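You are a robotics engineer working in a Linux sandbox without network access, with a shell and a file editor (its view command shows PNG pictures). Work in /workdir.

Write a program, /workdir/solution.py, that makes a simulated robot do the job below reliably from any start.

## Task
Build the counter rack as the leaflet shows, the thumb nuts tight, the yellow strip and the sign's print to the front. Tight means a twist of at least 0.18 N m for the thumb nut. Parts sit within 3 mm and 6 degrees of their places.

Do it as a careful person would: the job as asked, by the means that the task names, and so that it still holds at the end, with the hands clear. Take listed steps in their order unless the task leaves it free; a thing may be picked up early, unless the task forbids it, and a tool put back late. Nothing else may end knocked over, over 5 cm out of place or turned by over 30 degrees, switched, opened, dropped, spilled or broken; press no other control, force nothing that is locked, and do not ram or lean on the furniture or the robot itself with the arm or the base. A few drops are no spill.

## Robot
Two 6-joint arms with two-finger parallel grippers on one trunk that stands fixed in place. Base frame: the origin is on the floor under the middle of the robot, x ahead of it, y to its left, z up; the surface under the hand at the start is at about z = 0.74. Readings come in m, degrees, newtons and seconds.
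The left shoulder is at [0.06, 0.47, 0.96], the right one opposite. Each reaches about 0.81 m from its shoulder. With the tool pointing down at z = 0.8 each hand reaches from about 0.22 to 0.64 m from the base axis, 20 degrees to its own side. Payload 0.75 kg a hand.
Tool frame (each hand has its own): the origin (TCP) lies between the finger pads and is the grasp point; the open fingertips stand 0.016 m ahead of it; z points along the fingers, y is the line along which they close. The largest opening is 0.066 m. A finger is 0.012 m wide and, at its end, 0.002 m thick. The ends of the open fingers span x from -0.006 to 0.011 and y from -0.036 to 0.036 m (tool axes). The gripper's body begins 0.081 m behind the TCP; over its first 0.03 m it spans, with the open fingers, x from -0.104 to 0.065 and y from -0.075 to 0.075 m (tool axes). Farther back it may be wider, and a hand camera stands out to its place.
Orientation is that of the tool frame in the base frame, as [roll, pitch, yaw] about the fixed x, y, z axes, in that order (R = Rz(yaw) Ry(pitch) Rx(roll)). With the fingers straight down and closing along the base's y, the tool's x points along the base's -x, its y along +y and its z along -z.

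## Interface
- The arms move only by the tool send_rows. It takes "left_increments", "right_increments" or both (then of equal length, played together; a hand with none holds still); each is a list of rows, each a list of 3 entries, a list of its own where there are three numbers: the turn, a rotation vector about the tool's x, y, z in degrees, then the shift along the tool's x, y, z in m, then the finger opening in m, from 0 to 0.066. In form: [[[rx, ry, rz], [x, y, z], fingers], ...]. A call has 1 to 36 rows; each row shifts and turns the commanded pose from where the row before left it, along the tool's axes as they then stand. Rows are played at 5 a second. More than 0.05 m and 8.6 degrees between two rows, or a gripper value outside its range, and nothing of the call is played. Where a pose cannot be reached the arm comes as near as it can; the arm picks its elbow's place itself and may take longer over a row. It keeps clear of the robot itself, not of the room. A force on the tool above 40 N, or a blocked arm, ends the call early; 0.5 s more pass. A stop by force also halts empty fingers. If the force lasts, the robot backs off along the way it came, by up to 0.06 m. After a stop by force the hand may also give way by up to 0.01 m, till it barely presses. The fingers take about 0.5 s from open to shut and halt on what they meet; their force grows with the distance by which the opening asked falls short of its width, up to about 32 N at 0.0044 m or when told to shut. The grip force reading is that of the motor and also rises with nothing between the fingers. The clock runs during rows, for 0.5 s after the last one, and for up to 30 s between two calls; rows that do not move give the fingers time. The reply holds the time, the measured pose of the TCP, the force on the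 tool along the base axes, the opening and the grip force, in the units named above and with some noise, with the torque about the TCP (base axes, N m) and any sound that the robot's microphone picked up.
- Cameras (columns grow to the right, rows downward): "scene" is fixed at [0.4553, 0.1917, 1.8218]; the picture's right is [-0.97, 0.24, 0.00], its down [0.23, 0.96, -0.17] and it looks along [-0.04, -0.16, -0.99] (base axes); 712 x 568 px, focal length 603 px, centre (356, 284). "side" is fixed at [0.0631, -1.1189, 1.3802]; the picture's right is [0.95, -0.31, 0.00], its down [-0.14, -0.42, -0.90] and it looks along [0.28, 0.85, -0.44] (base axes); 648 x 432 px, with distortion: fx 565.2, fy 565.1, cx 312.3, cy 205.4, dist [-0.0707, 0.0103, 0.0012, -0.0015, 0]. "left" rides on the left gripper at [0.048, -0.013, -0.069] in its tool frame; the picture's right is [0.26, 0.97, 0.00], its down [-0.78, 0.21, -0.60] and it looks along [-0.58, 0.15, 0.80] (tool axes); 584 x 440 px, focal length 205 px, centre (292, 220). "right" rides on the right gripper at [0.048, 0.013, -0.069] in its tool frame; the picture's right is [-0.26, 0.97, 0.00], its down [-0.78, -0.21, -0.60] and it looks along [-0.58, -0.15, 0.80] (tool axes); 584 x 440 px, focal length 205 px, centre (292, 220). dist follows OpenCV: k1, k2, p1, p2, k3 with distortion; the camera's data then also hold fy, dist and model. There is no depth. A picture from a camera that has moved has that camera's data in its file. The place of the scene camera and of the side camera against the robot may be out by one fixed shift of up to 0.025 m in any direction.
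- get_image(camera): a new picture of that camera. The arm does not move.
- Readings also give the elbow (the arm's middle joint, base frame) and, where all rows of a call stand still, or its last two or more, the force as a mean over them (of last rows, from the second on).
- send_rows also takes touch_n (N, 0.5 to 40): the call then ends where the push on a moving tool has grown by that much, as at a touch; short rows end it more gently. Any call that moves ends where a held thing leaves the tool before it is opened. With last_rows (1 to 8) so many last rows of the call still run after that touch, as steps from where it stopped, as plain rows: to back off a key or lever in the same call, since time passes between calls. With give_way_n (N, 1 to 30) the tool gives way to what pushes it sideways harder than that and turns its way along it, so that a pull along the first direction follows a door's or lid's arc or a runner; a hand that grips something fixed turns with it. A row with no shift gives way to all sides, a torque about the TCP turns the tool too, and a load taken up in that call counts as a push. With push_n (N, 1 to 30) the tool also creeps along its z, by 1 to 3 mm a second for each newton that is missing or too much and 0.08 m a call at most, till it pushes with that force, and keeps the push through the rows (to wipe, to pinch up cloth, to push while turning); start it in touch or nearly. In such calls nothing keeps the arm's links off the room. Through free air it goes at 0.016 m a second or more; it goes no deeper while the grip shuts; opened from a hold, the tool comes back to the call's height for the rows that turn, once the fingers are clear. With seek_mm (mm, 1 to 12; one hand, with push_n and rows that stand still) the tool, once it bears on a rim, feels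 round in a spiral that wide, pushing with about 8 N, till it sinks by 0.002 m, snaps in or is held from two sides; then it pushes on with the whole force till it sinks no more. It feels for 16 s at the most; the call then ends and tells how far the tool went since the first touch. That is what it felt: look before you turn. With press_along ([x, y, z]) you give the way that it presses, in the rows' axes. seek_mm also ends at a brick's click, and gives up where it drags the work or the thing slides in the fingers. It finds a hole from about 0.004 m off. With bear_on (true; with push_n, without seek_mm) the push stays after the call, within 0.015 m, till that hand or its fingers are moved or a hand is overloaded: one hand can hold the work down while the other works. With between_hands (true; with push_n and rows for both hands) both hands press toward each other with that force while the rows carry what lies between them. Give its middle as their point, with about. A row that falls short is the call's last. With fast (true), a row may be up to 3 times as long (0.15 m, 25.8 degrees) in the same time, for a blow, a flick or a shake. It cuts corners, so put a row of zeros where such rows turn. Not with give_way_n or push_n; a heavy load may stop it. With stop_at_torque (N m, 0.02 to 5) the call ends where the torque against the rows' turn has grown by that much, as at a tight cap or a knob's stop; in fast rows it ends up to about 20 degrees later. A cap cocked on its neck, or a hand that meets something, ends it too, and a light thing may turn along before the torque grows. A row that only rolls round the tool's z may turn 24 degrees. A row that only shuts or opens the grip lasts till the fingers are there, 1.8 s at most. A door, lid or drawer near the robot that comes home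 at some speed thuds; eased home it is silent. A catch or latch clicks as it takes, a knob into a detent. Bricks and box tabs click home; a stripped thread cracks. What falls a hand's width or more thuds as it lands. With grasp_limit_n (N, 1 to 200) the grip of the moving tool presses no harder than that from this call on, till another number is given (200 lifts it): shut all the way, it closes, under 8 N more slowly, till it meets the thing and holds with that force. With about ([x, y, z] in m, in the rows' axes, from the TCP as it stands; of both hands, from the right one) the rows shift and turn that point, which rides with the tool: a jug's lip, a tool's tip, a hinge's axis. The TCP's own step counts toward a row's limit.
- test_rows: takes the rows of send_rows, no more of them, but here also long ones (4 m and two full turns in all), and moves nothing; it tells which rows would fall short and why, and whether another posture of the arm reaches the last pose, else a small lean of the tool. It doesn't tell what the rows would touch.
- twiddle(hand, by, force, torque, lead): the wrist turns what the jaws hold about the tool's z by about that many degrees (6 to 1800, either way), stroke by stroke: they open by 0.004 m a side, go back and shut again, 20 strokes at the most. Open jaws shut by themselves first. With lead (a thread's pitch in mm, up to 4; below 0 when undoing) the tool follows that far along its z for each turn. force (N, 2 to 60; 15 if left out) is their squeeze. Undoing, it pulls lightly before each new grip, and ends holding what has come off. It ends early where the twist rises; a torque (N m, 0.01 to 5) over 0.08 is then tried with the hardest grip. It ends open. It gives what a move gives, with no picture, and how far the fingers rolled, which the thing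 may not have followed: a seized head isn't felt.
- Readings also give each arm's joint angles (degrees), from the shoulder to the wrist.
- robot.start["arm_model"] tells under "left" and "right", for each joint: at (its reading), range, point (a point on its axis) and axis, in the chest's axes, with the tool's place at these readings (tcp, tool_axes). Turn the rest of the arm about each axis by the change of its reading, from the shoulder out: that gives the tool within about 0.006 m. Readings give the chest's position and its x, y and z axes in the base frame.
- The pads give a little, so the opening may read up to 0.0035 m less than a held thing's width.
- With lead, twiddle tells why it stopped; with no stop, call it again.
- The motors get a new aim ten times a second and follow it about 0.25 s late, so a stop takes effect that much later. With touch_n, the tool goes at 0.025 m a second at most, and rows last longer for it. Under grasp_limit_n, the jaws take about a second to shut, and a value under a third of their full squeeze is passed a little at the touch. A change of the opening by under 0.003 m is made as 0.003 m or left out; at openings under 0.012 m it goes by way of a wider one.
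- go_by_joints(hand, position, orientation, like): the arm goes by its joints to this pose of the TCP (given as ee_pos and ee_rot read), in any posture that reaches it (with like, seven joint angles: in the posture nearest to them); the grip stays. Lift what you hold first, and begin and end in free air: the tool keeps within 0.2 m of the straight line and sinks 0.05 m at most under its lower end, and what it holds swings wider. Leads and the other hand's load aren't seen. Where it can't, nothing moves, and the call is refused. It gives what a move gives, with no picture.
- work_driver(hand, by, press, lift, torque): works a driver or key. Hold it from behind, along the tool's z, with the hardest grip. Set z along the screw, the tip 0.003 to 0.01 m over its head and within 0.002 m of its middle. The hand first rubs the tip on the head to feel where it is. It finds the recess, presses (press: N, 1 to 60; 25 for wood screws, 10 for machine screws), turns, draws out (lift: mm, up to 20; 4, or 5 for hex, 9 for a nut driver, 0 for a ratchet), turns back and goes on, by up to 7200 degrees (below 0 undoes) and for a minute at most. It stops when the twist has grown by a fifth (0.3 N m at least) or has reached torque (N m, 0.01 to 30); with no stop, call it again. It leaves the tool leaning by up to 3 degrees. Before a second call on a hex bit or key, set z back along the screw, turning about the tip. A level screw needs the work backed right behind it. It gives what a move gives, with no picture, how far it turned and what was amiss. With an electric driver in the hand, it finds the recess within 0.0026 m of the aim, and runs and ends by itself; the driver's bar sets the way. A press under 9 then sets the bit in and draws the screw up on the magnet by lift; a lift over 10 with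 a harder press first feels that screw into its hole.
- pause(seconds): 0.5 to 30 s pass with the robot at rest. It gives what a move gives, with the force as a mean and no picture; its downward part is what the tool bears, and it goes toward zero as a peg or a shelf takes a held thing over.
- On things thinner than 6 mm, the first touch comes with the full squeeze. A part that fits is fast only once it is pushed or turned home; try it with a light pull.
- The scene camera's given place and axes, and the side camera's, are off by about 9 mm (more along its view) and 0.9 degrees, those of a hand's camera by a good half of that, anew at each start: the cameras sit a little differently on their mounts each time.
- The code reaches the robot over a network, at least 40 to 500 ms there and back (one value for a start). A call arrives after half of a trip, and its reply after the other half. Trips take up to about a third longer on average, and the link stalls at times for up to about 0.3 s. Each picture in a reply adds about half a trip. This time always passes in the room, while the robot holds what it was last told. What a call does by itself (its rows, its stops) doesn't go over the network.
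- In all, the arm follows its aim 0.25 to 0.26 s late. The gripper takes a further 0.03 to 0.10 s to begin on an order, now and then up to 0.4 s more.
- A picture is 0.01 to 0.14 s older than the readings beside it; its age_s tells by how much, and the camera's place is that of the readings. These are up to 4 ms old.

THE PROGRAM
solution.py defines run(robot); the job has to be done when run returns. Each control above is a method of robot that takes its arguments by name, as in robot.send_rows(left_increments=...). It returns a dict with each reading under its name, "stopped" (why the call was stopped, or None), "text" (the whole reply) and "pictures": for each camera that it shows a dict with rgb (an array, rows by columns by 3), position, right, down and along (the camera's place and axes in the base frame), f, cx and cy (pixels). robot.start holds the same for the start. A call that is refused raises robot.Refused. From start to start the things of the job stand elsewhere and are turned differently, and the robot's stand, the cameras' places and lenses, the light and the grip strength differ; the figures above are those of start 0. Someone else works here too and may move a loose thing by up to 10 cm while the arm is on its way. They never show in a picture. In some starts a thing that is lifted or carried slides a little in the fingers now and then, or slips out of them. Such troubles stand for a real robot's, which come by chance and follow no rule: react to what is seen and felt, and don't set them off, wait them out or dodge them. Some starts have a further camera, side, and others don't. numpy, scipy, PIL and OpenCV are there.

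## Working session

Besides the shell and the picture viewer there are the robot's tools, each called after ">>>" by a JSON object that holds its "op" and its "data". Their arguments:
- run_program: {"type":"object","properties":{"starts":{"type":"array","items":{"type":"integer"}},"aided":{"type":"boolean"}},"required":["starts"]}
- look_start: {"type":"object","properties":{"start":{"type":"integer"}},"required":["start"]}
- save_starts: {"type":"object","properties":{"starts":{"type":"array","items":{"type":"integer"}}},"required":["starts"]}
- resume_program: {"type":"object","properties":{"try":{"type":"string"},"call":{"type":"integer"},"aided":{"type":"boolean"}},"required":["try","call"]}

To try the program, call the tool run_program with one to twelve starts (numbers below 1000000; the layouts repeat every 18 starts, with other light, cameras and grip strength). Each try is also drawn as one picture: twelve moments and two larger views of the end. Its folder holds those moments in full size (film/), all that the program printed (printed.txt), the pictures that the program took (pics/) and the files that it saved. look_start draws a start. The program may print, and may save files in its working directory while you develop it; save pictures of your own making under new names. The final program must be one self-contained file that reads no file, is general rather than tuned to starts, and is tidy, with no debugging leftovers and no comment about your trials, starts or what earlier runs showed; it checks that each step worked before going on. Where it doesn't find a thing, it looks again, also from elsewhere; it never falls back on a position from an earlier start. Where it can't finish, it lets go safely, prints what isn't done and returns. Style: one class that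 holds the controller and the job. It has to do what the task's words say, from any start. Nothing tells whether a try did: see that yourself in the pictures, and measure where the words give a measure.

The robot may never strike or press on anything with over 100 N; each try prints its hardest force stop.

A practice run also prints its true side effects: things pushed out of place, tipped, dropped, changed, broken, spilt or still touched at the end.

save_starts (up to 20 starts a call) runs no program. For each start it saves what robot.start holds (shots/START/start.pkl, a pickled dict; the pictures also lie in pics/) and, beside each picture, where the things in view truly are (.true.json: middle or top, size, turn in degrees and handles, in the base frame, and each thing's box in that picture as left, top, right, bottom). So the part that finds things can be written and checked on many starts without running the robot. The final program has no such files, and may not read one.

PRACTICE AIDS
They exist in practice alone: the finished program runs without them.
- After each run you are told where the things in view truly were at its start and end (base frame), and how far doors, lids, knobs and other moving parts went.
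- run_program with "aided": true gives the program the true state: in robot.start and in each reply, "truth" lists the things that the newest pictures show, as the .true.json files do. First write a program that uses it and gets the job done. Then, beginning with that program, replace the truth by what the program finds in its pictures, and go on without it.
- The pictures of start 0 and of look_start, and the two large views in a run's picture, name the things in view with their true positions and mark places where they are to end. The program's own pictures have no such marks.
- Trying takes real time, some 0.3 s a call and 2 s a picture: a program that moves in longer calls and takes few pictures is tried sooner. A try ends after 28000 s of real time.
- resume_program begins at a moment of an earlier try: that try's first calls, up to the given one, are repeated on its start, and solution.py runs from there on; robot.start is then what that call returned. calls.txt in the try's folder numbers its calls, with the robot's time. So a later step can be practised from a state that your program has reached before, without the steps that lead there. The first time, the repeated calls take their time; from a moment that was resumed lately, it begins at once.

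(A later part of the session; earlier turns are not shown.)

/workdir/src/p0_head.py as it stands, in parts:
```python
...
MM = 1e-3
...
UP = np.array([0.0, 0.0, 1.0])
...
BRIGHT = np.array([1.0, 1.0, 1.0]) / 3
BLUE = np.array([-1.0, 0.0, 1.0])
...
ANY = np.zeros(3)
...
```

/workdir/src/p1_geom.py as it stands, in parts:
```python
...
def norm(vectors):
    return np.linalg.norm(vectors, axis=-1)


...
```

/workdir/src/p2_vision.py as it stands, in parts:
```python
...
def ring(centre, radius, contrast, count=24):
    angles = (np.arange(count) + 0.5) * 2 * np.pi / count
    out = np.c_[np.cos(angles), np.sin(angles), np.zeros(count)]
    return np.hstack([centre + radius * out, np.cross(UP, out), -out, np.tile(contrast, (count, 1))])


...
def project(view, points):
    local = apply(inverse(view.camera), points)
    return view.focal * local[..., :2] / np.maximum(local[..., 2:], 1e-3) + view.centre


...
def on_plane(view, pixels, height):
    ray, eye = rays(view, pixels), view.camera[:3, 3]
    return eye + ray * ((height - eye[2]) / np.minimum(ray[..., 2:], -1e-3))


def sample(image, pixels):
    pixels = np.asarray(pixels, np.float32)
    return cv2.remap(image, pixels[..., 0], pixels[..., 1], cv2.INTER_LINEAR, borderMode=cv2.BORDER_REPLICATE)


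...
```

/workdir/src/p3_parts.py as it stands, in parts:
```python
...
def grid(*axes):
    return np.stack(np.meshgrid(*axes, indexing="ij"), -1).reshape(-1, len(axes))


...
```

```bash
cd /workdir/src; cat p5_control.py
```

```text
class RackBuilder:
    """Controls both arms, measures with the cameras and does the job."""

    def __init__(self, robot):
        self.robot = robot
        self.reading = robot.start
        self.arms = {}
        for hand in HANDS:
            self.arms[hand] = SimpleNamespace(grip=OPEN, offset=np.zeros(6), rated_mount=None, mount=None,
                                              held=None, hold=None)
            self.lose_aim(hand)
        self.scene_fix = self.table_edge = self.table_spots = self.watcher = self.watched = None
        self.reserved = []
        self.base, self.pan, self.leaflet, post_board, sign_board = self.parts = [
            make_part(kind, np.eye(4)) for kind in ("base", "pan", "leaflet", "post board", "sign board")]
        self.guard = make_part("guard", shift(0, STAND_Y, BOARD), sign_board)
        self.sign = make_part("sign", shift(0, HOLDER_Y, BOARD), sign_board)
        self.parts += [self.guard, self.sign] + [make_part("post", shift(x, y, BOARD), post_board) for x, y in CUPS]

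    # ---------------------------------------------------------------- readings

    def read_pose(self, hand):
        rotation = Rotation.from_euler("xyz", self.reading[hand + "_ee_rot"], degrees=True)
        return pose(self.reading[hand + "_ee_pos"], rotation.as_matrix())

    def read_joints(self, hand):
        return backward(hand, self.read_pose(hand))

    def joints(self, hand):
        return self.read_joints(hand) + self.arms[hand].offset

    def tool(self, hand):
        return forward(hand, self.joints(hand))

    def opening(self, hand):
        return self.reading[hand + "_opening"]

    # ---------------------------------------------------------------- moving

    def rows_to(self, hand, aim, pieces):
        """Rows that take the commanded pose to these joint aims, rounded as the robot rounds them."""
        arm, rows = self.arms[hand], []
        for left in range(pieces, 0, -1):
            step = to_twist(inverse(arm.command) @ forward(hand, aim)) / left
            turning, shifting = np.round(step[3:] / DEG, 2), np.round(step[:3], 4)
            rows.append([turning.tolist(), shifting.tolist(), arm.grip])
            arm.command = arm.command @ from_twist(np.r_[shifting, turning * DEG])
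        arm.aim = np.array(aim)
        return rows

    def rows_along(self, aims):
        """Rows that take one or both arms through lists of joint aims."""
        rows = {hand: [] for hand in aims}
        for targets in zip(*aims.values()):
            steps = np.array([to_twist(inverse(self.arms[hand].command) @ forward(hand, aim))
                              for hand, aim in zip(aims, targets)])
            pieces = 1 + int(max(norm(steps[:, :3]).max() / 0.049, norm(steps[:, 3:]).max() / (8.4 * DEG)))
            for hand, aim in zip(aims, targets):
                rows[hand] += self.rows_to(hand, aim, pieces)
        return rows

    def rows_still(self, hand, count, opening=None):
        """Rows that leave the arm at rest and may open or shut the fingers."""
        arm = self.arms[hand]
        arm.grip = arm.grip if opening is None else opening
        return [[[0, 0, 0], [0, 0, 0], arm.grip]] * count

    def rows_roll(self, hand, angle, step):
        """Rows that only roll the tool, in steps of at most this size."""
        arm, count = self.arms[hand], 1 + int(abs(angle) / step)
        degrees = round(float(angle / count / DEG), 2)
        rolled = np.eye(6)[5] * count * degrees * DEG
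        arm.command, arm.aim, arm.goal = arm.command @ turn(2, rolled[5]), arm.aim + rolled, arm.goal + rolled
        return [[[0, 0, degrees], [0, 0, 0], arm.grip]] * count

    def send(self, rows, **options):
        """Plays each hand's rows and tells whether they got to their end; a stop not asked for is a fault."""
        for first in range(0, max(map(len, rows.values())), 36):
            chunk, played = {hand + "_increments": part[first:first + 36] for hand, part in rows.items()}, False
            try:
                self.reading = self.robot.send_rows(**chunk, **options)
                stop = self.reading["stopped"] or ""
                played = not stop and not any("out of reach" in key for key in self.reading)
            finally:
                for hand in () if played else rows:
                    self.lose_aim(hand)
            if "left the tool" in stop:
                for hand in rows:
                    if hand + " hand" in stop or len(rows) == 1:
                        self.lose_part(hand)
            if stop and not ("stop_at_torque" in options and "torque" in stop):
                raise RuntimeError(stop)
            if not played:
                return False
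        return True

    def play(self, aims, rest=0):
        return self.send({hand: rows + self.rows_still(hand, rest) for hand, rows in self.rows_along(aims).items()})

    def lose_aim(self, hand):
        """After a call that left the commanded pose unknown, takes it to be where the arm rests."""
        arm = self.arms[hand]
        arm.goal, arm.way, arm.bias, arm.aim_known = self.joints(hand), np.zeros(6), np.zeros(6), False
        arm.aim = self.aim_for(hand, arm.goal)
        arm.command = forward(hand, arm.aim)

    def regain_aim(self, hand):
        """Lets the robot's own planner take up the aim, which makes the commanded pose known again."""
        arm = self.arms[hand]
        angles = Rotation.from_matrix(arm.command[:3, :3]).as_euler("xyz", degrees=True)
        self.reading = self.robot.go_by_joints(hand=hand, position=arm.command[:3, 3].tolist(),
                                               orientation=angles.tolist())
        arm.aim_known = not self.reading["stopped"]

    def aim_for(self, hand, q):
        arm = self.arms[hand]
        return q - arm.offset + lag(q, arm.way) + arm.bias

    def aims_along(self, paths, speed):
        """Aims for paths of true joint angles, easing in and out and leading each joint by its friction."""
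        effort = 1e-9
        for hand, path in paths.items():
            tools = [forward(hand, q) for q in path]
            steps = np.array([to_twist(inverse(a) @ b) for a, b in zip(tools, tools[1:])])
            effort = np.maximum(effort, np.maximum(norm(steps[:, :3]) / (0.2 * speed), norm(steps[:, 3:]) / (8 * DEG)))
        done = np.r_[0, np.cumsum(effort)]
        count = int(done[-1]) + 3
        pace = np.minimum(1, np.minimum(np.arange(1, count + 1) / 2, np.arange(count, 0, -1) / 3))
        aims = {hand: [] for hand in paths}
        for hand, path in paths.items():
            arm = self.arms[hand]
            for mark in np.cumsum(pace) / pace.sum() * done[-1]:
                q = np.array([np.interp(mark, done, column) for column in np.transpose(path)])
                arm.way = np.clip(arm.way + (q - arm.goal) / (0.06 * DEG), -1, 1)
                arm.goal = q
                aims[hand].append(self.aim_for(hand, q))
        return aims

    def follow(self, paths, speed=0.2, rest=1):
        return self.play(self.aims_along(paths, speed), rest)

    def planned(self, hand):
        """The pose that the tool was last sent to."""
        return forward(hand, self.arms[hand].goal)

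    def straight(self, hand, goal):
        start = self.planned(hand)
        count = 2 + int(norm(to_twist(inverse(start) @ goal) * [1, 1, 1, 0.15, 0.15, 0.15]) / 0.01)
        return [backward(hand, blend(start, goal, share)) for share in np.linspace(0, 1, count)]

    def move(self, hand, goal, speed=0.08, rest=1):
        return self.follow({hand: self.straight(hand, goal)}, speed, rest)

    def rise(self, hand, height, speed=0.08):
        self.move(hand, self.raised(hand, self.planned(hand), self.planned(hand)[2, 3] + height), speed)

    def settle(self, hand, goal, point=PINCH, across=0.7 * MM, angle=0.8 * DEG):
        """Brings a point of the tool frame to where the goal has it.

        The joints stick, so small nudges don't work. The arm backs off upwards and comes again with
        every joint turning, which repeats well, and takes the last miss into account.
        """
        arm, q = self.arms[hand], backward(hand, goal)
        weights = 1 / np.array([across, across, 2 * MM, angle, angle, angle])
        rates = jacobian(hand, q, apply(goal, point)) * weights[:, None]
        run = q - backward(hand, self.raised(hand, goal, goal[2, 3] + 0.008))
        limit = (3 if arm.held else 1.2) * DEG

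        def miss(target):
            tool = self.tool(hand)
            return np.r_[apply(target, point) - apply(tool, point), to_twist(target @ inverse(tool))[3:]] * weights

        for attempt in range(6):
            error = miss(goal)
            if max(norm(error[:2]), abs(error[2]), norm(error[3:])) < 1 + 0.15 * attempt:
                if norm(q - arm.goal) > 1e-6:
                    arm.bias, arm.goal = arm.bias + arm.goal - q, q
                return True
            way = np.where(np.abs(run) > 0.1 * DEG, np.sign(run), np.where(arm.way < 0, -1, 1))
            step = np.linalg.solve(rates.T @ rates + np.eye(6) / DEG ** 2, rates.T @ miss(self.planned(hand)))
            arm.bias = np.clip(arm.bias + (0.9 if attempt < 2 else 0.6) * step * (arm.way == way), -limit, limit)
            start = q - way * np.maximum(np.abs(run), 0.45 * DEG)
            aims = [aim for leg in ([arm.goal, start], [start, q]) for aim in self.aims_along({hand: leg}, 0.03)[hand]]
            if not self.play({hand: aims}, rest=2):
                break
        return False

    def pressing_aim(self, hand, force):
        """The aim that leads the joints by as much as makes the tool press with this force."""
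        arm = self.arms[hand]
        lead = jacobian(hand, arm.goal, self.planned(hand)[:3, 3])[:3].T @ force / STIFFNESS
        return arm.goal - arm.offset + lag(arm.goal, np.clip(lead / (0.3 * DEG), -1, 1)) + arm.bias + lead

    def relax(self, hand):
        """Takes the aim back to where the arm stands, so that it presses no more."""
        arm = self.arms[hand]
        arm.goal, arm.way = self.joints(hand), np.zeros(6)
        self.play({hand: np.linspace(arm.aim, self.aim_for(hand, arm.goal), 4)[1:]})

    def set_grip(self, hand, opening):
        self.send({hand: self.rows_still(hand, 2, opening)})

    # ---------------------------------------------------------------- keeping clear

    def others(self, hand, ignore):
        """The solids of the trunk, of all parts but these and of the hands but this one."""
        for holder, arm in self.arms.items():
            if arm.held:
                arm.held.place = self.tool(holder) @ arm.hold
        hands = [other for other in HANDS if other != hand and other not in ignore]
        return (TRUNK_SOLIDS + solids_of(without(self.parts, ignore)) + self.reserved
                + [solid for other in hands for solid in arm_solids(other, self.tool(other))])

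    def clearances(self, hand, tools, opening, ignore=(), loaded=True):
        """How far the hand, with what it holds, is from everything else at each of these poses."""
        arm, points = self.arms[hand], hand_points(opening)
        if arm.held and loaded:
            points = np.vstack([points, apply(arm.hold, arm.held.points)])
        swept = np.vstack([part for tool in tools for part in (apply(tool, points), forearm_points(hand, tool))])
        gaps = distances(swept, TABLE_SOLIDS + self.others(hand, [arm.held, *ignore]), 0.05).reshape(len(tools), -1)
        return (gaps - np.r_[0.04 * np.clip(-points[:, 2], 0, 0.1), np.zeros(len(FOREARM_POINTS))]).min(1)

    def raised(self, hand, tool, height):
        """The pose lifted to a height and drawn towards the shoulder as far as the reach demands."""
        lifted = shift(z=max(0, height - tool[2, 3])) @ tool
        wrist = to_wrist(hand, lifted)
        reach = max(REACH - 0.01, norm(to_wrist(hand, tool)))
        excess = norm(wrist[:2]) - np.sqrt(max(reach ** 2 - wrist[2] ** 2, 0.01))
        return shift(*(-max(excess, 0) * unit(wrist[:2]))) @ lifted

    def route(self, hand, start, goal, height):
        up, down = ([backward(hand, self.raised(hand, tool, z))
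                     for z in np.linspace(tool[2, 3], height, 1 + max(0, int((height - tool[2, 3]) / 0.01)))]
                    for tool in (start, goal))
        count = 2 + int(np.abs(up[-1] - down[-1]).max() / (3 * DEG))
        return up + list(np.linspace(up[-1], down[-1], count)) + down[::-1]

    def best_route(self, hand, goal, opening):
        """The lowest route that keeps clear of everything known, and by how much it falls short of that."""
        start, routes = self.planned(hand), []
        for height in np.r_[0, np.arange(min(start[2, 3], goal[2, 3]) + 0.02, 1.12, 0.02)]:
            path = self.route(hand, start, goal, height)
            tools = np.array([forward(hand, q) for q in path])
            gaps = self.clearances(hand, tools, opening)
            # Near its ends a route may pass closer to things, as far as the ends themselves do.
            needed = np.min([max(gaps[end], 0) - 3 * MM + 0.4 * norm(tools[:, :2, 3] - tools[end, :2, 3])
                             + 0.04 * norm(tools[:, :3, 0] - tools[end, :3, 0]) for end in (0, -1)], 0)
            needed[:4] = np.minimum(needed[:4], gaps[0] - 3 * MM)
            routes.append(((np.minimum(needed, 0.025) - gaps).max(), path))
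            if routes[-1][0] <= 0:
                break
        return min(routes, key=lambda route: route[0])

    def travel(self, hand, goal, grip=None, rest=2, other_stays=False):
        """Goes to a pose through free air; the other hand makes way if need be, unless it has to stay."""
        arm, opening = self.arms[hand], max(self.opening(hand), grip or 0)
        lack, path = self.best_route(hand, goal, opening)
        if lack > 0 and not other_stays and self.park(OTHER[hand], other_stays=True):
            lack, path = self.best_route(hand, goal, opening)
        if lack > 0.012:
            raise RuntimeError("the %s hand has no clear way" % hand)
        if not arm.aim_known:
            self.regain_aim(hand)
        if not arm.held:
            arm.bias = np.zeros(6)
        arm.grip = arm.grip if grip is None else grip
        if not self.follow({hand: path}, rest=rest):
            raise RuntimeError("the %s arm fell short on its way" % hand)

    def park(self, hand, other_stays=False):
        """Takes a hand out to its side; tells whether it had to move."""
        aside = pointing(hand, (0.3, 0.68 * SIDE[hand], 1.05), np.pi)
        away = norm(aside[:3, 3] - self.tool(hand)[:3, 3]) > 0.04
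        if away:
            self.travel(hand, aside, rest=0, other_stays=other_stays)
        return away

    def make_room(self, hand, spot):
        """Parks the other hand if it is near a spot where this one is to work."""
        if norm((self.tool(OTHER[hand])[:3, 3] - spot)[:2]) < 0.36:
            self.park(OTHER[hand])

    # ---------------------------------------------------------------- seeing

    def picture(self, camera):
        return self.robot.get_image(camera=camera)["pictures"][camera]

    def look(self, hand, doubt=(1.5, 0.3)):
        """A view from a hand's camera, with the camera and the tool at their true poses within a doubt."""
        arm, picture = self.arms[hand], self.picture(hand)
        if arm.rated_mount is None:
            arm.mount = arm.rated_mount = inverse(self.read_pose(hand)) @ camera_pose(picture)
        joints = backward(hand, camera_pose(picture) @ inverse(arm.rated_mount))
        tool = forward(hand, joints + arm.offset)
        view = make_view(picture, tool @ arm.mount)
        view.hand, view.joints, view.tool, view.opening, view.doubt = hand, joints, tool, self.opening(hand), doubt
        mask_fingers(view, tool, view.opening)
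        return view

    def vantage(self, hand, points, span, yaw=0, lean=0, ignore=(), aside=0, around=()):
        """A clear pose from which the hand's camera sees all the points, with what is around them in its picture.

        It comes as near as it can to this distance, heading (from the shoulder's side) and lean, in degrees.
        """
        points = np.reshape(points, (-1, 3))
        framed = np.vstack([points, np.reshape(around, (-1, 3))])
        centre, screens = framed.mean(0), self.others(hand, ignore)
        inward = heading(SHOULDER[hand] - centre) + aside * DEG
        options = grid((0, 0.03, 0.06, 0.1), (0, 30, -30, 60, -60, 90, -90, 180), np.arange(0, 80, 8),
                       (0, 20, -20, 40, -40, 65, -65))
        costs = np.abs(options - [0, 0, lean, 0]) @ [30, 1 / 40, 1 / 12, 1 / 45]
        for farther, spin, tilt, swing in options[np.argsort(costs, kind="stable")]:
            spot = LENS + (span + farther) * np.array([-0.16, 0, 1])
            tool = (pose(centre) @ turn(2, inward + swing * DEG) @ turn(1, tilt * DEG)
                    @ turn(2, (yaw + spin - swing) * DEG) @ turn(0, np.pi) @ pose(-spot))
            x, y, z = (apply(inverse(tool), framed) - LENS).T
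            if ((x < 0.14 * z) & (x > -0.5 * z) & (np.abs(y) < 0.6 * z)).all() and reachable(hand, tool, REACH - 0.012):
                eye = apply(tool, LENS)
                covered = hidden(points + 0.016 * unit(eye - points), eye, screens).any()
                if not covered and self.clearances(hand, [tool], OPEN, [h for h in ignore if h in HANDS]) > 0.025:
                    return tool
        raise RuntimeError("the %s hand can't get a view" % hand)

    def find_mount(self, view):
        """Finds from the fingers' outline how the camera sits on the hand."""
        arm = self.arms[view.hand]
        view.camera, view.free = arm.rated_mount, np.ones_like(view.free)
        fingers = [target(view, lambda eye: finger_outline(view.opening), np.eye(4),
                          spread(np.eye(4), arm.rated_mount, 5, 0.35))]
        found = fit(fingers, seek(fingers, scales=(10, 7, 5, 3, 2, 1.5)))
        if found.share < 0.6:
            raise RuntimeError("the %s fingers aren't seen" % view.hand)
        arm.mount = inverse(found.place) @ arm.rated_mount
        arm.fingers = (arm.mount, found.information)
        view.camera, view.slopes = view.tool @ arm.mount, {}
        mask_fingers(view, view.tool, view.opening)

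    def solve_offsets(self, base, sightings):
        """Fits joint offsets, camera mounts and the base's place to views of the base; gives the misfits."""
        def root(information, floor):
            return np.linalg.inv(np.linalg.cholesky(np.linalg.inv(information + np.eye(6)) + floor @ floor.T))

        def unpack(x):
            for i, hand in enumerate(HANDS):
                arm = self.arms[hand]
                arm.offset = x[12 * i:12 * i + 6]
                if arm.rated_mount is not None:
                    arm.mount = arm.rated_mount @ from_twist(x[12 * i + 6:12 * i + 12])
            base.place = shift(*x[24:27]) @ first @ turn(2, x[27])

        def residuals(x):
            unpack(x)
            terms = [weight @ to_twist(inverse(seen) @ inverse(forward(hand, q + self.arms[hand].offset)
                                                               @ self.arms[hand].mount) @ base.place)
                     for (hand, q, seen, _), weight in zip(sightings, weights)]
            terms += [weight @ to_twist(self.arms[hand].fingers[0] @ inverse(self.arms[hand].mount))
                      for hand, weight in finger_weights.items()]
            return np.r_[np.ravel(terms), x / scale]

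        first = level(base.place, TABLE)
        scale = np.r_[np.tile(np.r_[[1.5 * DEG] * 6, [5 * MM] * 3, [0.35 * DEG] * 3], 2), 0.02, 0.02, 0.001, 0.1]
        weights = [root(information, spread(seen, np.eye(4), 0.5, 0.1)) for _, _, seen, information in sightings]
        finger_weights = {hand: root(self.arms[hand].fingers[1], spread(np.eye(4), np.eye(4), 0.3, 0.15))
                          for hand in {sighting[0] for sighting in sightings}}
        solution = least_squares(residuals, np.zeros(28), x_scale=scale, loss="soft_l1", f_scale=2)
        return norm(residuals(solution.x)[:6 * len(sightings)].reshape(-1, 6))

    def calibrate(self, base):
        """Views the base from several sides with each hand to learn where the hands truly are."""
        sightings = []
        for hand in HANDS:
            for k, (roll, span, tilt) in enumerate(((0, 0.27, 0), (70, 0.22, 0), (140, 0.25, 16), (-90, 0.24, 8))):
                self.travel(hand, self.vantage(hand, base.place[:3, 3], span, SIDE[hand] * roll, tilt, [base]), OPEN)
                view = self.look(hand)
                if k == 0:
                    self.find_mount(view)
                doubt = (10, 2.2) if k == 0 else (5, 1.2)
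                basis = np.hstack([spread(base.place, view.camera, *doubt),
                                   spread(base.place, base.place, (doubt[0], doubt[0], 0), (0, 0, doubt[1]))])
                found = locate(target(view, base.outline, base.place, basis, self.others(hand, [base])))
                if found.share > 0.45 and found.count > 80:
                    sightings.append((hand, view.joints, inverse(view.camera) @ found.place, found.information))
                    self.solve_offsets(base, sightings)
                    self.arms[hand].goal = self.joints(hand)
            self.park(hand)
            if sum(sighting[0] == hand for sighting in sightings) < 3:
                raise RuntimeError("the %s hand doesn't see the base" % hand)
```

```bash
cd /workdir/src; cat p0_head.py | sed -n 1,45p; grep -n "def find_stud" -A32 p3b_survey.py; cat ../tmp/fs.py; cat ../tmp/t33.py; cat ../tmp/ed.py
```

```text
"""Builds the counter rack: guard, posts, top pan, thumb nuts and sign, in the leaflet's order.

Poses are 4x4 matrices, lengths metres and angles radians. A part's own frame has x along its
length, y towards its rear and z up, with the origin in the middle of its underside.
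"""
from functools import partial
from itertools import dropwhile, product, takewhile
from types import SimpleNamespace

import cv2
import numpy as np
from numpy.linalg import inv as inverse
from scipy.optimize import least_squares
from scipy.spatial.transform import Rotation

MM = 1e-3
DEG = np.pi / 180
UP = np.array([0.0, 0.0, 1.0])
TABLE = 0.74

# The arms.
HANDS = ("left", "right")
OTHER = {"left": "right", "right": "left"}
SIDE = {"left": 1, "right": -1}
SHOULDER = {hand: np.array([0.06, 0.47 * SIDE[hand], 0.96]) for hand in HANDS}
UPPER_ARM = np.array([0.05955, 0.0, 0.3])
FOREARM = 0.3
HAND_LENGTH = 0.1997
REACH = 0.592
JOINT_LOW = np.array([-170, -100, 13, -168, 10, -168]) * DEG
JOINT_HIGH = np.array([170, 68, 165, 168, 120, 168]) * DEG
STIFFNESS = np.array([43.0, 106.0, 140.0, 10.0, 37.0, 10.0])
OPEN = 0.066
LENS = np.array([0.048, 0.0, -0.069])
PINCH = np.array([0.003, 0.0, 0.008])

# Colour contrasts, as weights on the logarithms of red, green and blue.
BRIGHT = np.array([1.0, 1.0, 1.0]) / 3
BLUE = np.array([-1.0, 0.0, 1.0])
RED = np.array([1.0, -1.0, 0.0])
YELLOW = np.array([0.0, 1.0, -1.0])
ANY = np.zeros(3)
# By how many pixels all edges of an outline may seem to lie inside or outside it.
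EDGE_BIAS = 0.3

79:def find_stud(view, near):
80-    """The middle of a stud's top, which is an even, light disc, on the level of a point near it."""
81-    steps, circle = np.arange(-4, 4.01, 0.1) * MM, ring(np.zeros(3), MM, ANY, 16)[:, :3]
82-    spots, light = near + grid(steps, steps, [0]), (view.tone @ (BRIGHT - BLUE)).astype(np.float32)
83-    core, inner, outer = (sample(light, project(view, spots[:, None] + radius * circle)) for radius in (0.6, 1.6, 3))
84-    scores = np.tanh((inner - outer) / 0.15).mean(1) - 3 * np.hstack([core, inner]).std(1)
85-    return spots[np.argmax(scores - (norm(spots - near) / 0.01) ** 2)]
86-
87-
88-def table_edge(plan):
89-    """How far ahead of the robot the table begins."""
90-    middle = plan.wood & plan.table & (np.abs(plan.spots[..., 1]) < 0.3)
91-    return PLAN_CORNER[0] + CELL * np.quantile(middle.argmax(0)[middle.any(0)], 0.3)
92-
93-
94-def table_spots(plan):
95-    """Spots in a coarse grid that lie well within the table."""
96-    spots = plan.spots[::12, ::16][within_table(plan, 0.056)[::12, ::16]]
97-    return np.array([spot for spot in spots if reachable_spot(spot)])
98-
99-
100-def leaflet_place(plan, edge):
101-    """The middle of the leaflet's foot, which is the near side of the largest white patch at the back of the table."""
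102-    white = plan.seen & (plan.tone @ BLUE > 0.15) & (plan.tone @ BRIGHT > 0) & (np.abs(plan.spots[..., 1]) < 0.45)
103-    white = cv2.dilate((white & (plan.spots[..., 0] > edge + 0.35)).astype(np.uint8), np.ones((3, 3), np.uint8))
104-    spots = plan.spots[max(patches(white, 5), key=np.sum, default=white > 0)]
105-    if len(spots) * CELL ** 2 < 0.004:
106-        raise RuntimeError("the leaflet isn't found")
107-    foot = spots[spots[:, 0] < np.quantile(spots[:, 0], 0.02) + 0.03]
108-    return shift(foot[:, 0].min(), (foot[:, 1].min() + foot[:, 1].max()) / 2, TABLE) @ turn(2, -np.pi / 2)
109-
110-
111-def reachable_spot(spot):
HR=4.9*MM; DBG=[None]
def find_stud(view, near):
    eye=view.camera[:3,3]; slant=np.r_[(eye-near)[:2]/(eye-near)[2],0]
    light=(view.tone@(BRIGHT-BLUE/2)).astype(np.float32)
    steps=np.arange(-3,3.01,.1)*MM; circle=ring(np.zeros(3),MM,ANY,24)[:,:3]
    off=grid(steps,steps,[0]); off=off[norm(off)<2.9*MM]
    def around(spots,r): return sample(light,project(view,spots[:,None]+r*circle))
    holes=near-0.01*UP+off
    hole=holes[np.argmax(np.tanh(np.abs(around(holes,4.2)-around(holes,5.6))/.15).mean(1)-(norm(off)/.008)**2)]
    DBG[0]=hole
    tops=hole+.01*UP+off
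    core,inner,rim,out=(around(tops,r) for r in (.6,1.6,2.9,4.2))
    s1=np.tanh((inner-rim)/.15).mean(1)-3*np.hstack([core,inner]).std(1)
    feet=tops-0.013*UP; side=circle@unit(slant)>-.1*MM
    s2=np.tanh((around(feet,3.9)-around(feet,2.4))/.2)[:,side]
    w=(norm((feet[:,None]+3.9*circle[side]+.003*slant-hole)[...,:2])<4.5*MM)
    s2=(s2*w).sum(1)/side.sum()
    return tops[np.argmax(s1+float(sys.argv[2])*s2)]
import sys; sys.path.insert(0,'/workdir/src')
from lib import *
exec(open('/workdir/tmp/fs.py').read())
D=pickle.load(open('studs.pkl','rb')); ims=[]; t=time.time(); O=[]
for run,n,v,top,sh in D[::int(sys.argv[1])]:
    p=find_stud(v,top); u=project(v,top).astype(int); O.append((p-top)[:2]*1e3)
    im=v.rgb[u[1]-17:u[1]+13,u[0]-15:u[0]+15,::-1].astype(float); im=((im-im.min())/(np.ptp(im)))**.7*255
    im=cv2.resize(im.astype(np.uint8),None,fx=5,fy=5,interpolation=cv2.INTER_CUBIC)
    for c,r,col in((p,2.4,(0,255,0)),(DBG[0],HR*1e3,(0,0,255))):
      for q in project(v,ring(c,r*MM,ANY,8)[:,:3]): cv2.circle(im,tuple(((q-u+[15,17]+.5)*5).astype(int)),1,col,-1)
    cv2.putText(im,'%s %d'%(run[-2:],n),(2,12),0,.4,(0,255,255)); ims.append(im)
print((time.time()-t)/len(ims),np.sort(norm(np.array(O))).round(1)[::4]); sheet(ims,12)
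import os
def sub(f,a,b,n=1):
    f=os.path.join('/workdir/src',f); s=open(f).read(); assert a in s,(f,a); open(f,'w').write(s.replace(a,b,n))
def between(f,a,b,new):
    f=os.path.join('/workdir/src',f); s=open(f).read(); i=s.index(a); j=s.index(b,i) if b else len(s); open(f,'w').write(s[:i]+new+s[j:])
```

```bash
cd /workdir/src; sed -n 30,281p p3_parts.py
```

```text
def surface_points(solids, spacing=0.016):
    points = []
    for solid in solids:
        local = grid(*(np.linspace(-h, h, int(2 * h / spacing) + 2) for h in solid.half))
        local = local[(np.abs(local) > solid.half - 1e-9).sum(1) > solid.round]
        if solid.round:
            local[:, :2] = unit(local[:, :2]) * solid.half[0]
        points.append(apply(solid.frame, local))
    return np.vstack(points)


def distances(points, solids, most=0.04):
    """Each point's distance from the nearest solid, negative inside it, up to a limit."""
    least = np.full(len(points), float(most))
    for solid in solids:
        extent = np.abs(solid.frame[:3, :3]) @ solid.half + most
        near = np.flatnonzero(points[:, 2] < solid.frame[2, 3] + extent[2])
        near = near[(np.abs(points[near] - solid.frame[:3, 3]) < extent).all(1)]
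        if len(near):
            local = apply(inverse(solid.frame), points[near])
            if solid.round:
                beyond = np.c_[norm(local[:, :2]), np.abs(local[:, 2])] - solid.half[1:]
            else:
                beyond = np.abs(local) - solid.half
            least[near] = np.minimum(least[near], norm(np.maximum(beyond, 0)) + np.minimum(beyond.max(1), 0))
    return least


HAND_SOLIDS = [box((-0.02, 0, -0.11), (0.085, 0.075, 0.03)), box((0, 0, -0.18), (0.035, 0.035, 0.05)),
               box((0.05, 0, -0.072), (0.015, 0.03, 0.01)), box((0.004, 0, -0.055), (0.032, 0.06, 0.026)),
               box((0.003, 0, -0.008), (0.016, 0.03, 0.024))]
TABLE_SOLIDS = [box((0.6, 0, TABLE - 0.05), (0.45, 1, 0.05))]
TRUNK_SOLIDS = [box((-0.1, 0, 0.735), (0.27, 0.66, 0.1))] + [drum(*spot[:2], 0.8, 0.96, 0.08) for spot in SHOULDER.values()]
FOREARM_SOLIDS = [box((0.13, 0, 0), (0.16, 0.032, 0.032))]
BODY_POINTS, FOREARM_POINTS = surface_points(HAND_SOLIDS[:3], 0.02), surface_points(FOREARM_SOLIDS, 0.035)


def arm_solids(hand, tool):
    return moved(tool, HAND_SOLIDS) + moved(forearm(hand, backward(hand, tool)), FOREARM_SOLIDS)


def forearm_points(hand, tool):
    return apply(forearm(hand, backward(hand, tool)), FOREARM_POINTS)


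def hand_points(opening):
    """Points on the fingers, the camera and the body of a gripper, in the tool frame."""
    share, across, outer, side = grid(np.linspace(0, 1, 13), (0, 0.5, 1), (0, 1), (1, -1)).T
    low, high = -2 - 26 * share, 8 + 20 * share
    thick = 7 * share + outer * (2.4 + 25 * share)
    fingers = np.c_[low + across * (high - low), side * (opening / MM / 2 + thick), 16 - 72 * share]
    knuckles = grid((-30, 0, 36), np.array([-1, 1]) * (opening / MM / 2 + 35), (-50, -65))
    return np.vstack([fingers * MM, knuckles * MM, BODY_POINTS])


def gripping(point, yaw=0.0, lean=0.0, roll=0.0):
    """Tool pose that pinches a point from above: headed, rolled sideways, and leant over its camera."""
    return pose(point) @ turn(2, yaw) @ turn(0, roll) @ turn(1, lean) @ turn(0, np.pi) @ pose(-PINCH)


# The parts.
HALF_LENGTH, HALF_DEPTH = 0.125, 0.08
PLATE, SEAT = 0.014, 0.016
SOCKETS = [(x, y) for x in (-0.095, 0.095) for y in (0.048, -0.048)]
SOCKET_TOP, SOCKET_BORE, SOCKET_RADIUS = 0.038, 0.0119, 0.0147
PEGS = [(-0.06, -0.068), (0.06, -0.068)]
PEG_TOP, PEG_BORE, PEG_RADIUS = 0.037, 0.0049, 0.0077
BOARD, POST_BOARD_HALF, SIGN_BOARD_HALF = 0.01, (0.115, 0.085), (0.1, 0.05)
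CUPS = [(x, 0.045) for x in (-0.084, -0.028, 0.028, 0.084)]
STAND_Y, STAND_TOP, HOLDER_Y = -0.025, 0.034, 0.028
POST_RADIUS, POST_SHOULDER, POST_TOP, STUD_RADIUS = 0.01, 0.125, 0.138, 0.003
PAN_HEIGHT, PAN_WALL, PAN_FLOOR, HOLE_RADIUS = 0.017, 0.0028, 0.003, 0.0045
SLOT_Y, SLOT_TOP, SLOT_HALF, GROOVE_HALF, STRIP_HALF = 0.0708, 0.022, (0.064, 0.005), (0.0615, 0.0028), (0.1, 0.0062)
NUT_RADIUS, NUT_HEIGHT, NUT_HEAD, NECK_RADIUS, NECK_HEIGHT = 0.0133, 0.0305, 0.025, 0.0105, 0.0175
PITCH, STROKE, TIGHT = 0.001, 300 * DEG, 0.29
WIRE, GUARD_BAR = 0.003, 0.055
SIGN_HALF, SIGN_HEIGHT, SIGN_THICKNESS = 0.06, 0.075, 0.003

TUBES = ([(x, y, SOCKET_TOP, SOCKET_BORE, SOCKET_RADIUS) for x, y in SOCKETS]
         + [(x, y, PEG_TOP, PEG_BORE, PEG_RADIUS) for x, y in PEGS])
BASE_SOLIDS = ([box((0, 0, PLATE / 2), (HALF_LENGTH, HALF_DEPTH, PLATE / 2))]
               + [drum(x, y, PLATE, top, radius) for x, y, top, _, radius in TUBES])
PAN_SOLIDS = ([box((0, 0, PAN_FLOOR / 2), (HALF_LENGTH, HALF_DEPTH, PAN_FLOOR / 2)),
               box((0, SLOT_Y, SLOT_TOP / 2), (*SLOT_HALF, SLOT_TOP / 2))]
              + [box((side * (HALF_LENGTH - MM), 0, PAN_HEIGHT / 2), (MM, HALF_DEPTH, PAN_HEIGHT / 2))
                 for side in (1, -1)]
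              + [box((0, side * (HALF_DEPTH - MM), PAN_HEIGHT / 2), (HALF_LENGTH, MM, PAN_HEIGHT / 2))
                 for side in (1, -1)])
POST_SOLIDS = [drum(0, 0, 0, POST_SHOULDER, POST_RADIUS), drum(0, 0, POST_SHOULDER, POST_TOP, STUD_RADIUS)]
NUT_SOLIDS = [drum(0, 0, 0, NECK_HEIGHT, NECK_RADIUS), drum(0, 0, NECK_HEIGHT, NUT_HEIGHT, NUT_RADIUS)]
GUARD_SOLIDS = ([box((0, 0, GUARD_BAR), (0.06 + WIRE, WIRE, WIRE))] + [drum(x, 0, 0, GUARD_BAR, WIRE) for x, _ in PEGS])
SIGN_SOLIDS = [box((0, 0, SIGN_HEIGHT / 2), (SIGN_HALF, SIGN_THICKNESS / 2, SIGN_HEIGHT / 2))]


def unhidden(edges, eye, solids):
    edges = np.vstack(edges)
    return edges[~hidden(edges[:, :3], eye, solids)]


def silhouette(low, high, eye, height):
    """Of the lower and upper edge of an upright wall, the samples that stand out against the background."""
    return np.vstack([edge[facing(edge, eye) == (eye[2] > level) ^ upper]
                      for edge, level, upper in ((low, height[0], False), (high, height[1], True))])


def drum_outline(low, high, radius, eye, contrast, count=24):
    ends = [ring((0, 0, z), radius, contrast, count) for z in (low, high)]
    edges = [silhouette(*ends, eye, (low, high))]
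    if norm(eye[:2]) > 1.5 * radius:
        edges.append(rod((0, 0, low), (0, 0, high), radius, eye, contrast, 3 * MM))
    return np.vstack(edges)


def base_outline(eye):
    edges = [rectangle((0, 0, PLATE), HALF_LENGTH, HALF_DEPTH, BLUE)]
    for x, y, top, bore, radius in TUBES:
        count = int(2000 * radius)
        rim = ring((x, y, top), radius, BRIGHT, count)
        edges += [ring((x, y, top), bore, -BRIGHT, count), rim[facing(rim, eye)]]
    return unhidden(edges, eye, BASE_SOLIDS)


def block_outline(centre, half_x, half_y, low, high, eye, backdrop, flank, foot):
    """A block's edges, with the contrasts of its top against the backdrop and its sides, and of its foot."""
    top, bottom = (rectangle((*centre, z), half_x, half_y, contrast) for z, contrast in ((high, flank), (low, foot)))
    near = facing(top, eye)
    top[~near, 9:] = backdrop
    return np.vstack([top, bottom[near]])


def pan_outline(eye):
    rim, floor = (rectangle((0, 0, z), HALF_LENGTH - PAN_WALL, HALF_DEPTH - PAN_WALL, sign * BRIGHT)
                  for z, sign in ((PAN_HEIGHT, -1), (PAN_FLOOR, 1)))
    rim[facing(rim, eye), 9:] = ANY
    edges = [block_outline((0, 0), HALF_LENGTH, HALF_DEPTH, 0, PAN_HEIGHT, eye, BLUE, BLUE + BRIGHT / 2, ANY),
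             block_outline((0, SLOT_Y), *SLOT_HALF, PAN_FLOOR, SLOT_TOP, eye, ANY, BRIGHT, -BRIGHT),
             rim, floor[~facing(floor, eye)]]
    edges += [ring((x, y, PAN_FLOOR), HOLE_RADIUS, ANY, 16) for x, y in SOCKETS]
    if eye[2] < 0.3:
        edges += [line((x, y, PAN_FLOOR), (x, y, SLOT_TOP), (-x, 0, 0), ANY, 2 * MM)
                  for x, y in grid((-1, 1), (-1, 1)) * SLOT_HALF + (0, SLOT_Y)]
    if 0.6 * norm(eye) < eye[2] < 0.3:
        groove = rectangle((0, SLOT_Y, SLOT_TOP), *GROOVE_HALF, -BRIGHT, 4 * MM)
        edges.append(groove[facing(groove, eye) | (abs(eye[1] - SLOT_Y) < 0.2 * eye[2])])
    if eye[1] < -HALF_DEPTH - 0.05 * norm(eye):
        wall = shift(0, -HALF_DEPTH, PAN_HEIGHT / 2) @ turn(0, np.pi / 2)
        edges.append(placed(wall, rectangle((0, 0, 0), *STRIP_HALF, YELLOW, 4 * MM)))
    return unhidden(edges, eye, PAN_SOLIDS)


def post_outline(eye):
    foot = ring((0, 0, 0), POST_RADIUS, ANY)
    edges = [ring((0, 0, POST_SHOULDER), POST_RADIUS, BLUE, 32), foot[facing(foot, eye)]]
    if norm(eye[:2]) > 2 * POST_RADIUS:
        edges += [rod((0, 0, 0), (0, 0, POST_SHOULDER), POST_RADIUS, eye, ANY),
                  rod((0, 0, POST_SHOULDER + 4 * MM), (0, 0, POST_TOP - MM), STUD_RADIUS, eye, ANY)]
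    return unhidden(edges, eye, POST_SOLIDS)


def nut_outline(eye):
    head = drum_outline(NECK_HEIGHT, NUT_HEIGHT, NUT_RADIUS, eye, RED)
    neck = drum_outline(0, NECK_HEIGHT, NECK_RADIUS, eye, RED)
    beyond = [eye + 2 * (edge[:, :3] - eye) for edge in (head, neck)]
    return np.vstack([head[~hidden(beyond[0], eye, NUT_SOLIDS[:1])], neck[~hidden(beyond[1], eye, NUT_SOLIDS[1:])]])


def cap(centre, outward, eye, contrast):
    """The outline of the round end of a wire."""
    towards = unit(eye - centre)
    ahead = unit(outward - outward @ towards * towards)
    frame = pose(centre, np.array([ahead, np.cross(towards, ahead), towards]).T)
    return placed(frame, ring(np.zeros(3), WIRE, contrast, 14)[[-2, -1, 0, 1]])


def guard_outline(eye):
    edges = [rod((-0.057, 0, GUARD_BAR), (0.057, 0, GUARD_BAR), WIRE, eye, ANY, 3 * MM)]
    bar = moved(shift(z=GUARD_BAR) @ turn(1, np.pi / 2), [drum(0, 0, -0.062, 0.062, WIRE + MM)])
    for x, _ in PEGS:
        foot = ring((x, 0, 0), WIRE, ANY, 12)
        edges += [unhidden([rod((x, 0, 0), (x, 0, GUARD_BAR), WIRE, eye, ANY, 3 * MM), foot[facing(foot, eye)]], eye, bar),
                  cap(np.array([x, 0, GUARD_BAR]), np.array([x, 0, 0.06]), eye, ANY)]
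    return np.vstack(edges)


def sign_outline(eye):
    upright = shift(z=SIGN_HEIGHT / 2) @ turn(0, np.pi / 2)
    local, half = apply(inverse(upright), eye), SIGN_THICKNESS / 2
    faces = [rectangle((0, 0, z), SIGN_HALF, SIGN_HEIGHT / 2, YELLOW, 3 * MM) for z in (-half, half)]
    edges = [silhouette(*faces, local, (-half, half))]
    if local[2] < -half:
        faces[0][:, 9:] = np.where(facing(faces[0], local)[:, None], -YELLOW, ANY)
        edges = [faces[0], faces[1][facing(faces[1], local)]]
    if local[2] > 0.25 * norm(local):
        edges.append(rectangle((0, -0.0045, half), 0.036, 0.0115, RED, 3 * MM))
    return placed(upright, np.vstack(edges))


def board_outline(half_x, half_y, eye):
    return silhouette(*(rectangle((0, 0, z), half_x, half_y, -BRIGHT) for z in (0, BOARD)), eye, (0, BOARD))


def post_board_outline(eye):
    return board_outline(*POST_BOARD_HALF, eye)


def sign_board_outline(eye):
    bores = [ring((x, STAND_Y, STAND_TOP), PEG_BORE, -BRIGHT, 16) for x, _ in PEGS if norm(eye) < 0.4]
    return np.vstack([board_outline(*SIGN_BOARD_HALF, eye), *bores])


KINDS = {
    "base": (base_outline, BASE_SOLIDS),
    "pan": (pan_outline, PAN_SOLIDS),
    "post": (post_outline, POST_SOLIDS),
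    "nut": (nut_outline, NUT_SOLIDS),
    "guard": (guard_outline, GUARD_SOLIDS),
    "sign": (sign_outline, SIGN_SOLIDS),
    "post board": (post_board_outline, [box((0, 0, BOARD / 2), (*POST_BOARD_HALF, BOARD / 2))]
                   + [drum(x, y, BOARD, 0.024, 0.0135) for x, y in CUPS]),
    "sign board": (sign_board_outline, [box((0, 0, BOARD / 2), (*SIGN_BOARD_HALF, BOARD / 2)),
                                        box((0, HOLDER_Y, 0.02), (0.04, 0.006, 0.01))]
                   + [drum(x, STAND_Y, BOARD, STAND_TOP, PEG_RADIUS) for x, _ in PEGS]),
    "leaflet": (None, moved(turn(0, -20 * DEG), [box((0, 0.05, 0.15), (0.22, 0.05, 0.15))])),
}
# The flat things: the contrast against the table and its size, and the height of the edge that shows it.
FLAT = {"base": (BLUE, 0.5, PLATE), "pan": (BLUE, 0.5, PAN_HEIGHT),
        "post board": (-BRIGHT, 0.25, BOARD), "sign board": (-BRIGHT, 0.25, BOARD)}


def make_part(kind, place, carrier=None):
    outline, solids = KINDS[kind]
    return SimpleNamespace(kind=kind, place=place, carrier=carrier, outline=outline, solids=solids,
                           points=surface_points(solids), fitted=False, examined=False)


def solids_of(parts):
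    return [solid for part in parts for solid in moved(part.place, part.solids)]


def without(parts, others):
    return [part for part in parts if not any(part is other for other in others)]


def joined(parts):
    """The outline of several parts together, in the frame of the first."""
    members = [(inverse(parts[0].place) @ part.place, part) for part in parts]

    def outline(eye):
        edges = [placed(local, part.outline(apply(inverse(local), eye))) for local, part in members]
        return unhidden(edges, eye, [solid for local, part in members for solid in moved(local, part.solids)])

    return outline if len(parts) > 1 else parts[0].outline
```

```bash
cd /workdir/tmp; ls -t *.py | head -20; python3 t33.py 1 0.6
```

```text
t50.py
e9.py
t49.py
t45.py
e8.py
t41.py
e7.py
t48.py
e6.py
t47.py
e5.py
t46.py
e4.py
t44.py
t43.py
e3.py
t42.py
e2.py
e1.py
t40.py
0.022142485396502768 [0.3 1.1 1.6 1.8 1.9 2.  2.1 2.2 2.3 2.3 2.6 2.6 2.8 2.9 3.  3.2 3.4 3.5 3.8]
```

View /workdir/tmp/a.png

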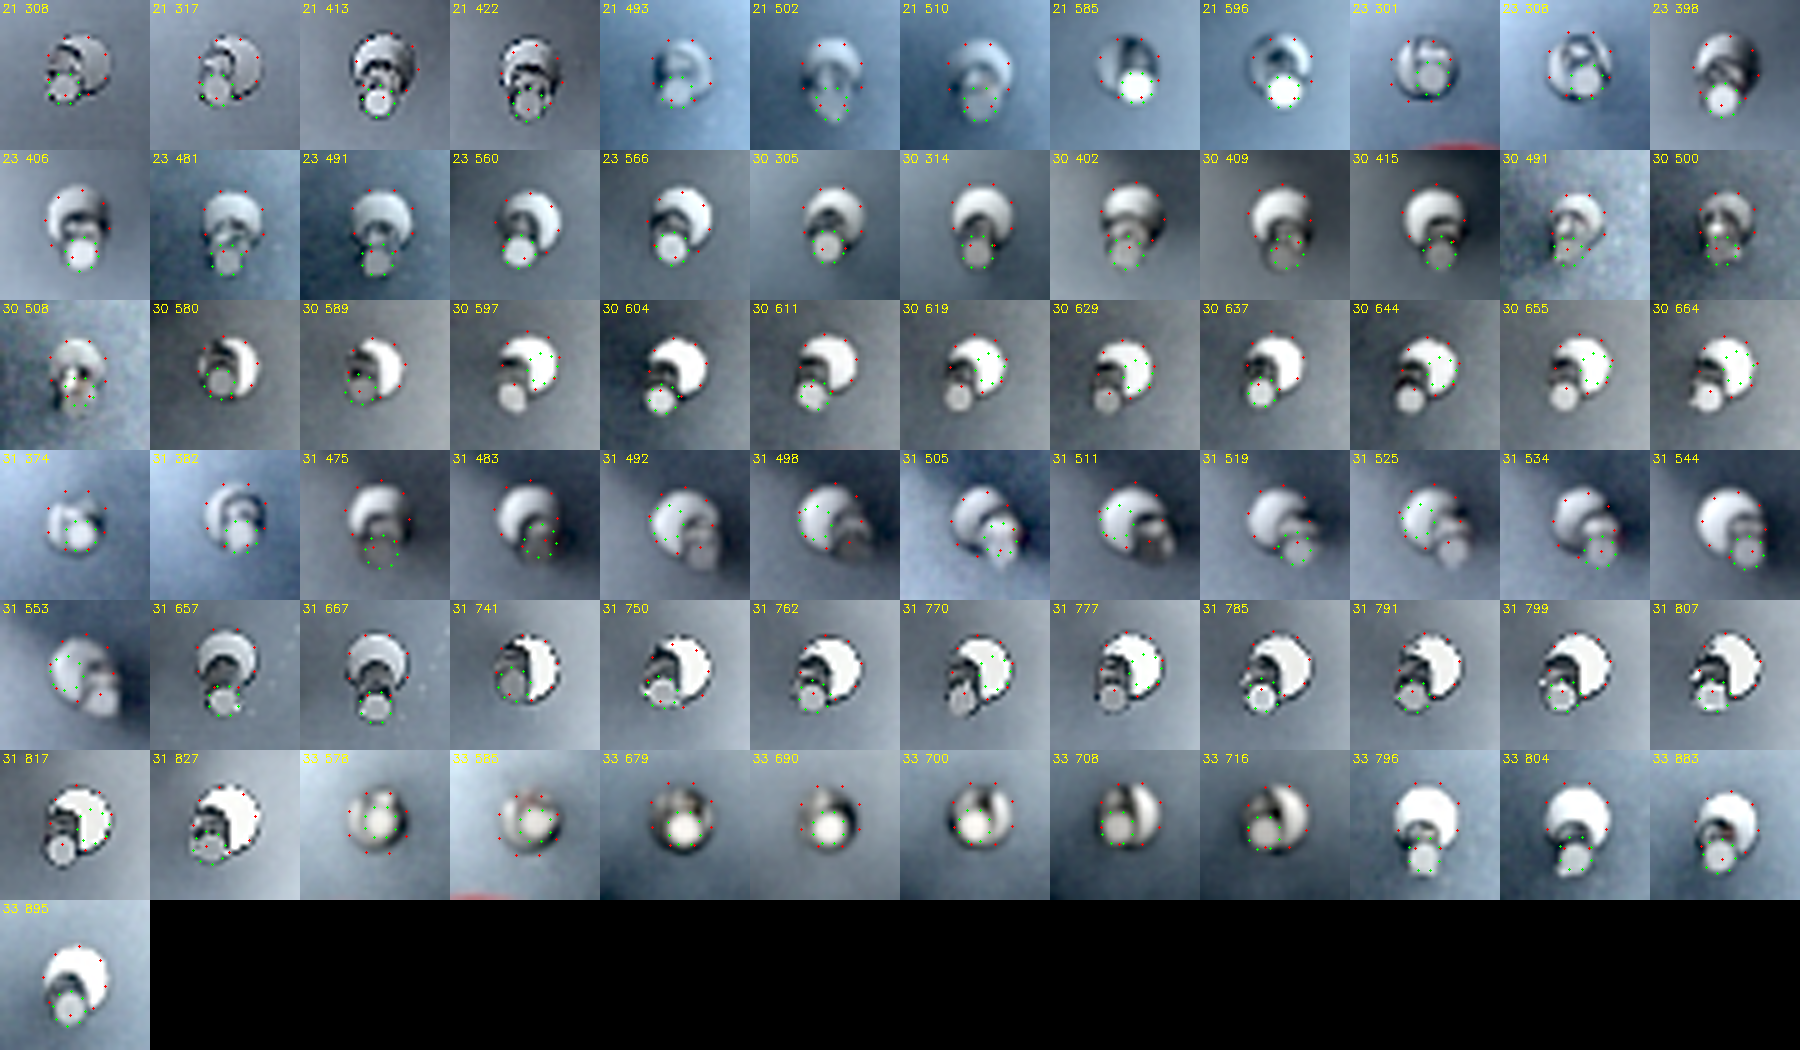

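```bash
cd /workdir/tmp; cat > fs.py <<'EOF'
HR=4.9*MM; DBG=[None]; W=float(sys.argv[2])
def find_stud(view, near):
    light, circle = (view.tone @ (BRIGHT - BLUE / 2)).astype(np.float32), ring(np.zeros(3), MM, ANY, 24)[:, :3]
    steps, cells = np.arange(-2.9, 3, 0.1) * MM, np.arange(-9, 9.1, 0.5) * MM
    offsets, cells = grid(steps, steps, [0]), grid(cells, cells, [0])
    offsets = offsets[norm(offsets) < 2.9 * MM]

    def around(spots, radius):
        return sample(light, project(view, spots[:, None] + radius * circle))

    holes = near - 0.01 * UP + offsets
    rims = np.tanh(np.abs(around(holes, 4.2) - around(holes, 5.6)) / 0.15).mean(1)
    hole = holes[np.argmax(rims - (norm(offsets) / 0.008) ** 2)]
    DBG[0]=hole
    tops = hole + 0.01 * UP + offsets
    core, inner, outer = (around(tops, radius) for radius in (0.6, 1.6, 2.9))
    disc = np.tanh((inner - outer) / 0.15).mean(1) - 3 * np.hstack([core, inner]).std(1)
    gap = on_plane(view, project(view, hole), near[2])
    slant = 1.3 * (gap - hole - 0.01 * UP)
    cells = gap + cells[norm(cells) < 8 * MM]
    tones = sample(light, project(view, cells[None]))[0]
    away = (cells - tops[:, None]).astype(np.float32)
    along = np.clip(away @ slant / (slant @ slant + 1e-9), 0, 1)
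    top, stud, inside = norm(away) < 2.4 * MM, norm(away - along[..., None] * slant) < 3 * MM, norm(cells - gap) < 4.3 * MM
    patches = (top, stud & ~top, inside & ~stud, ~inside & ~stud)
    tones=tones-tones.mean()
    even = sum((patch @ tones) ** 2 / np.maximum(patch.sum(1), 1) for patch in patches) / (tones @ tones)
    return tops[np.argmax(disc + W * even)]
EOF
python3 t33.py 1 4
```

```text
0.1573714654739589 [0.4 0.9 1.3 1.9 2.  2.1 2.2 2.3 2.4 2.6 2.6 2.7 2.8 2.9 3.  3.1 3.3 3.4 3.7]
```

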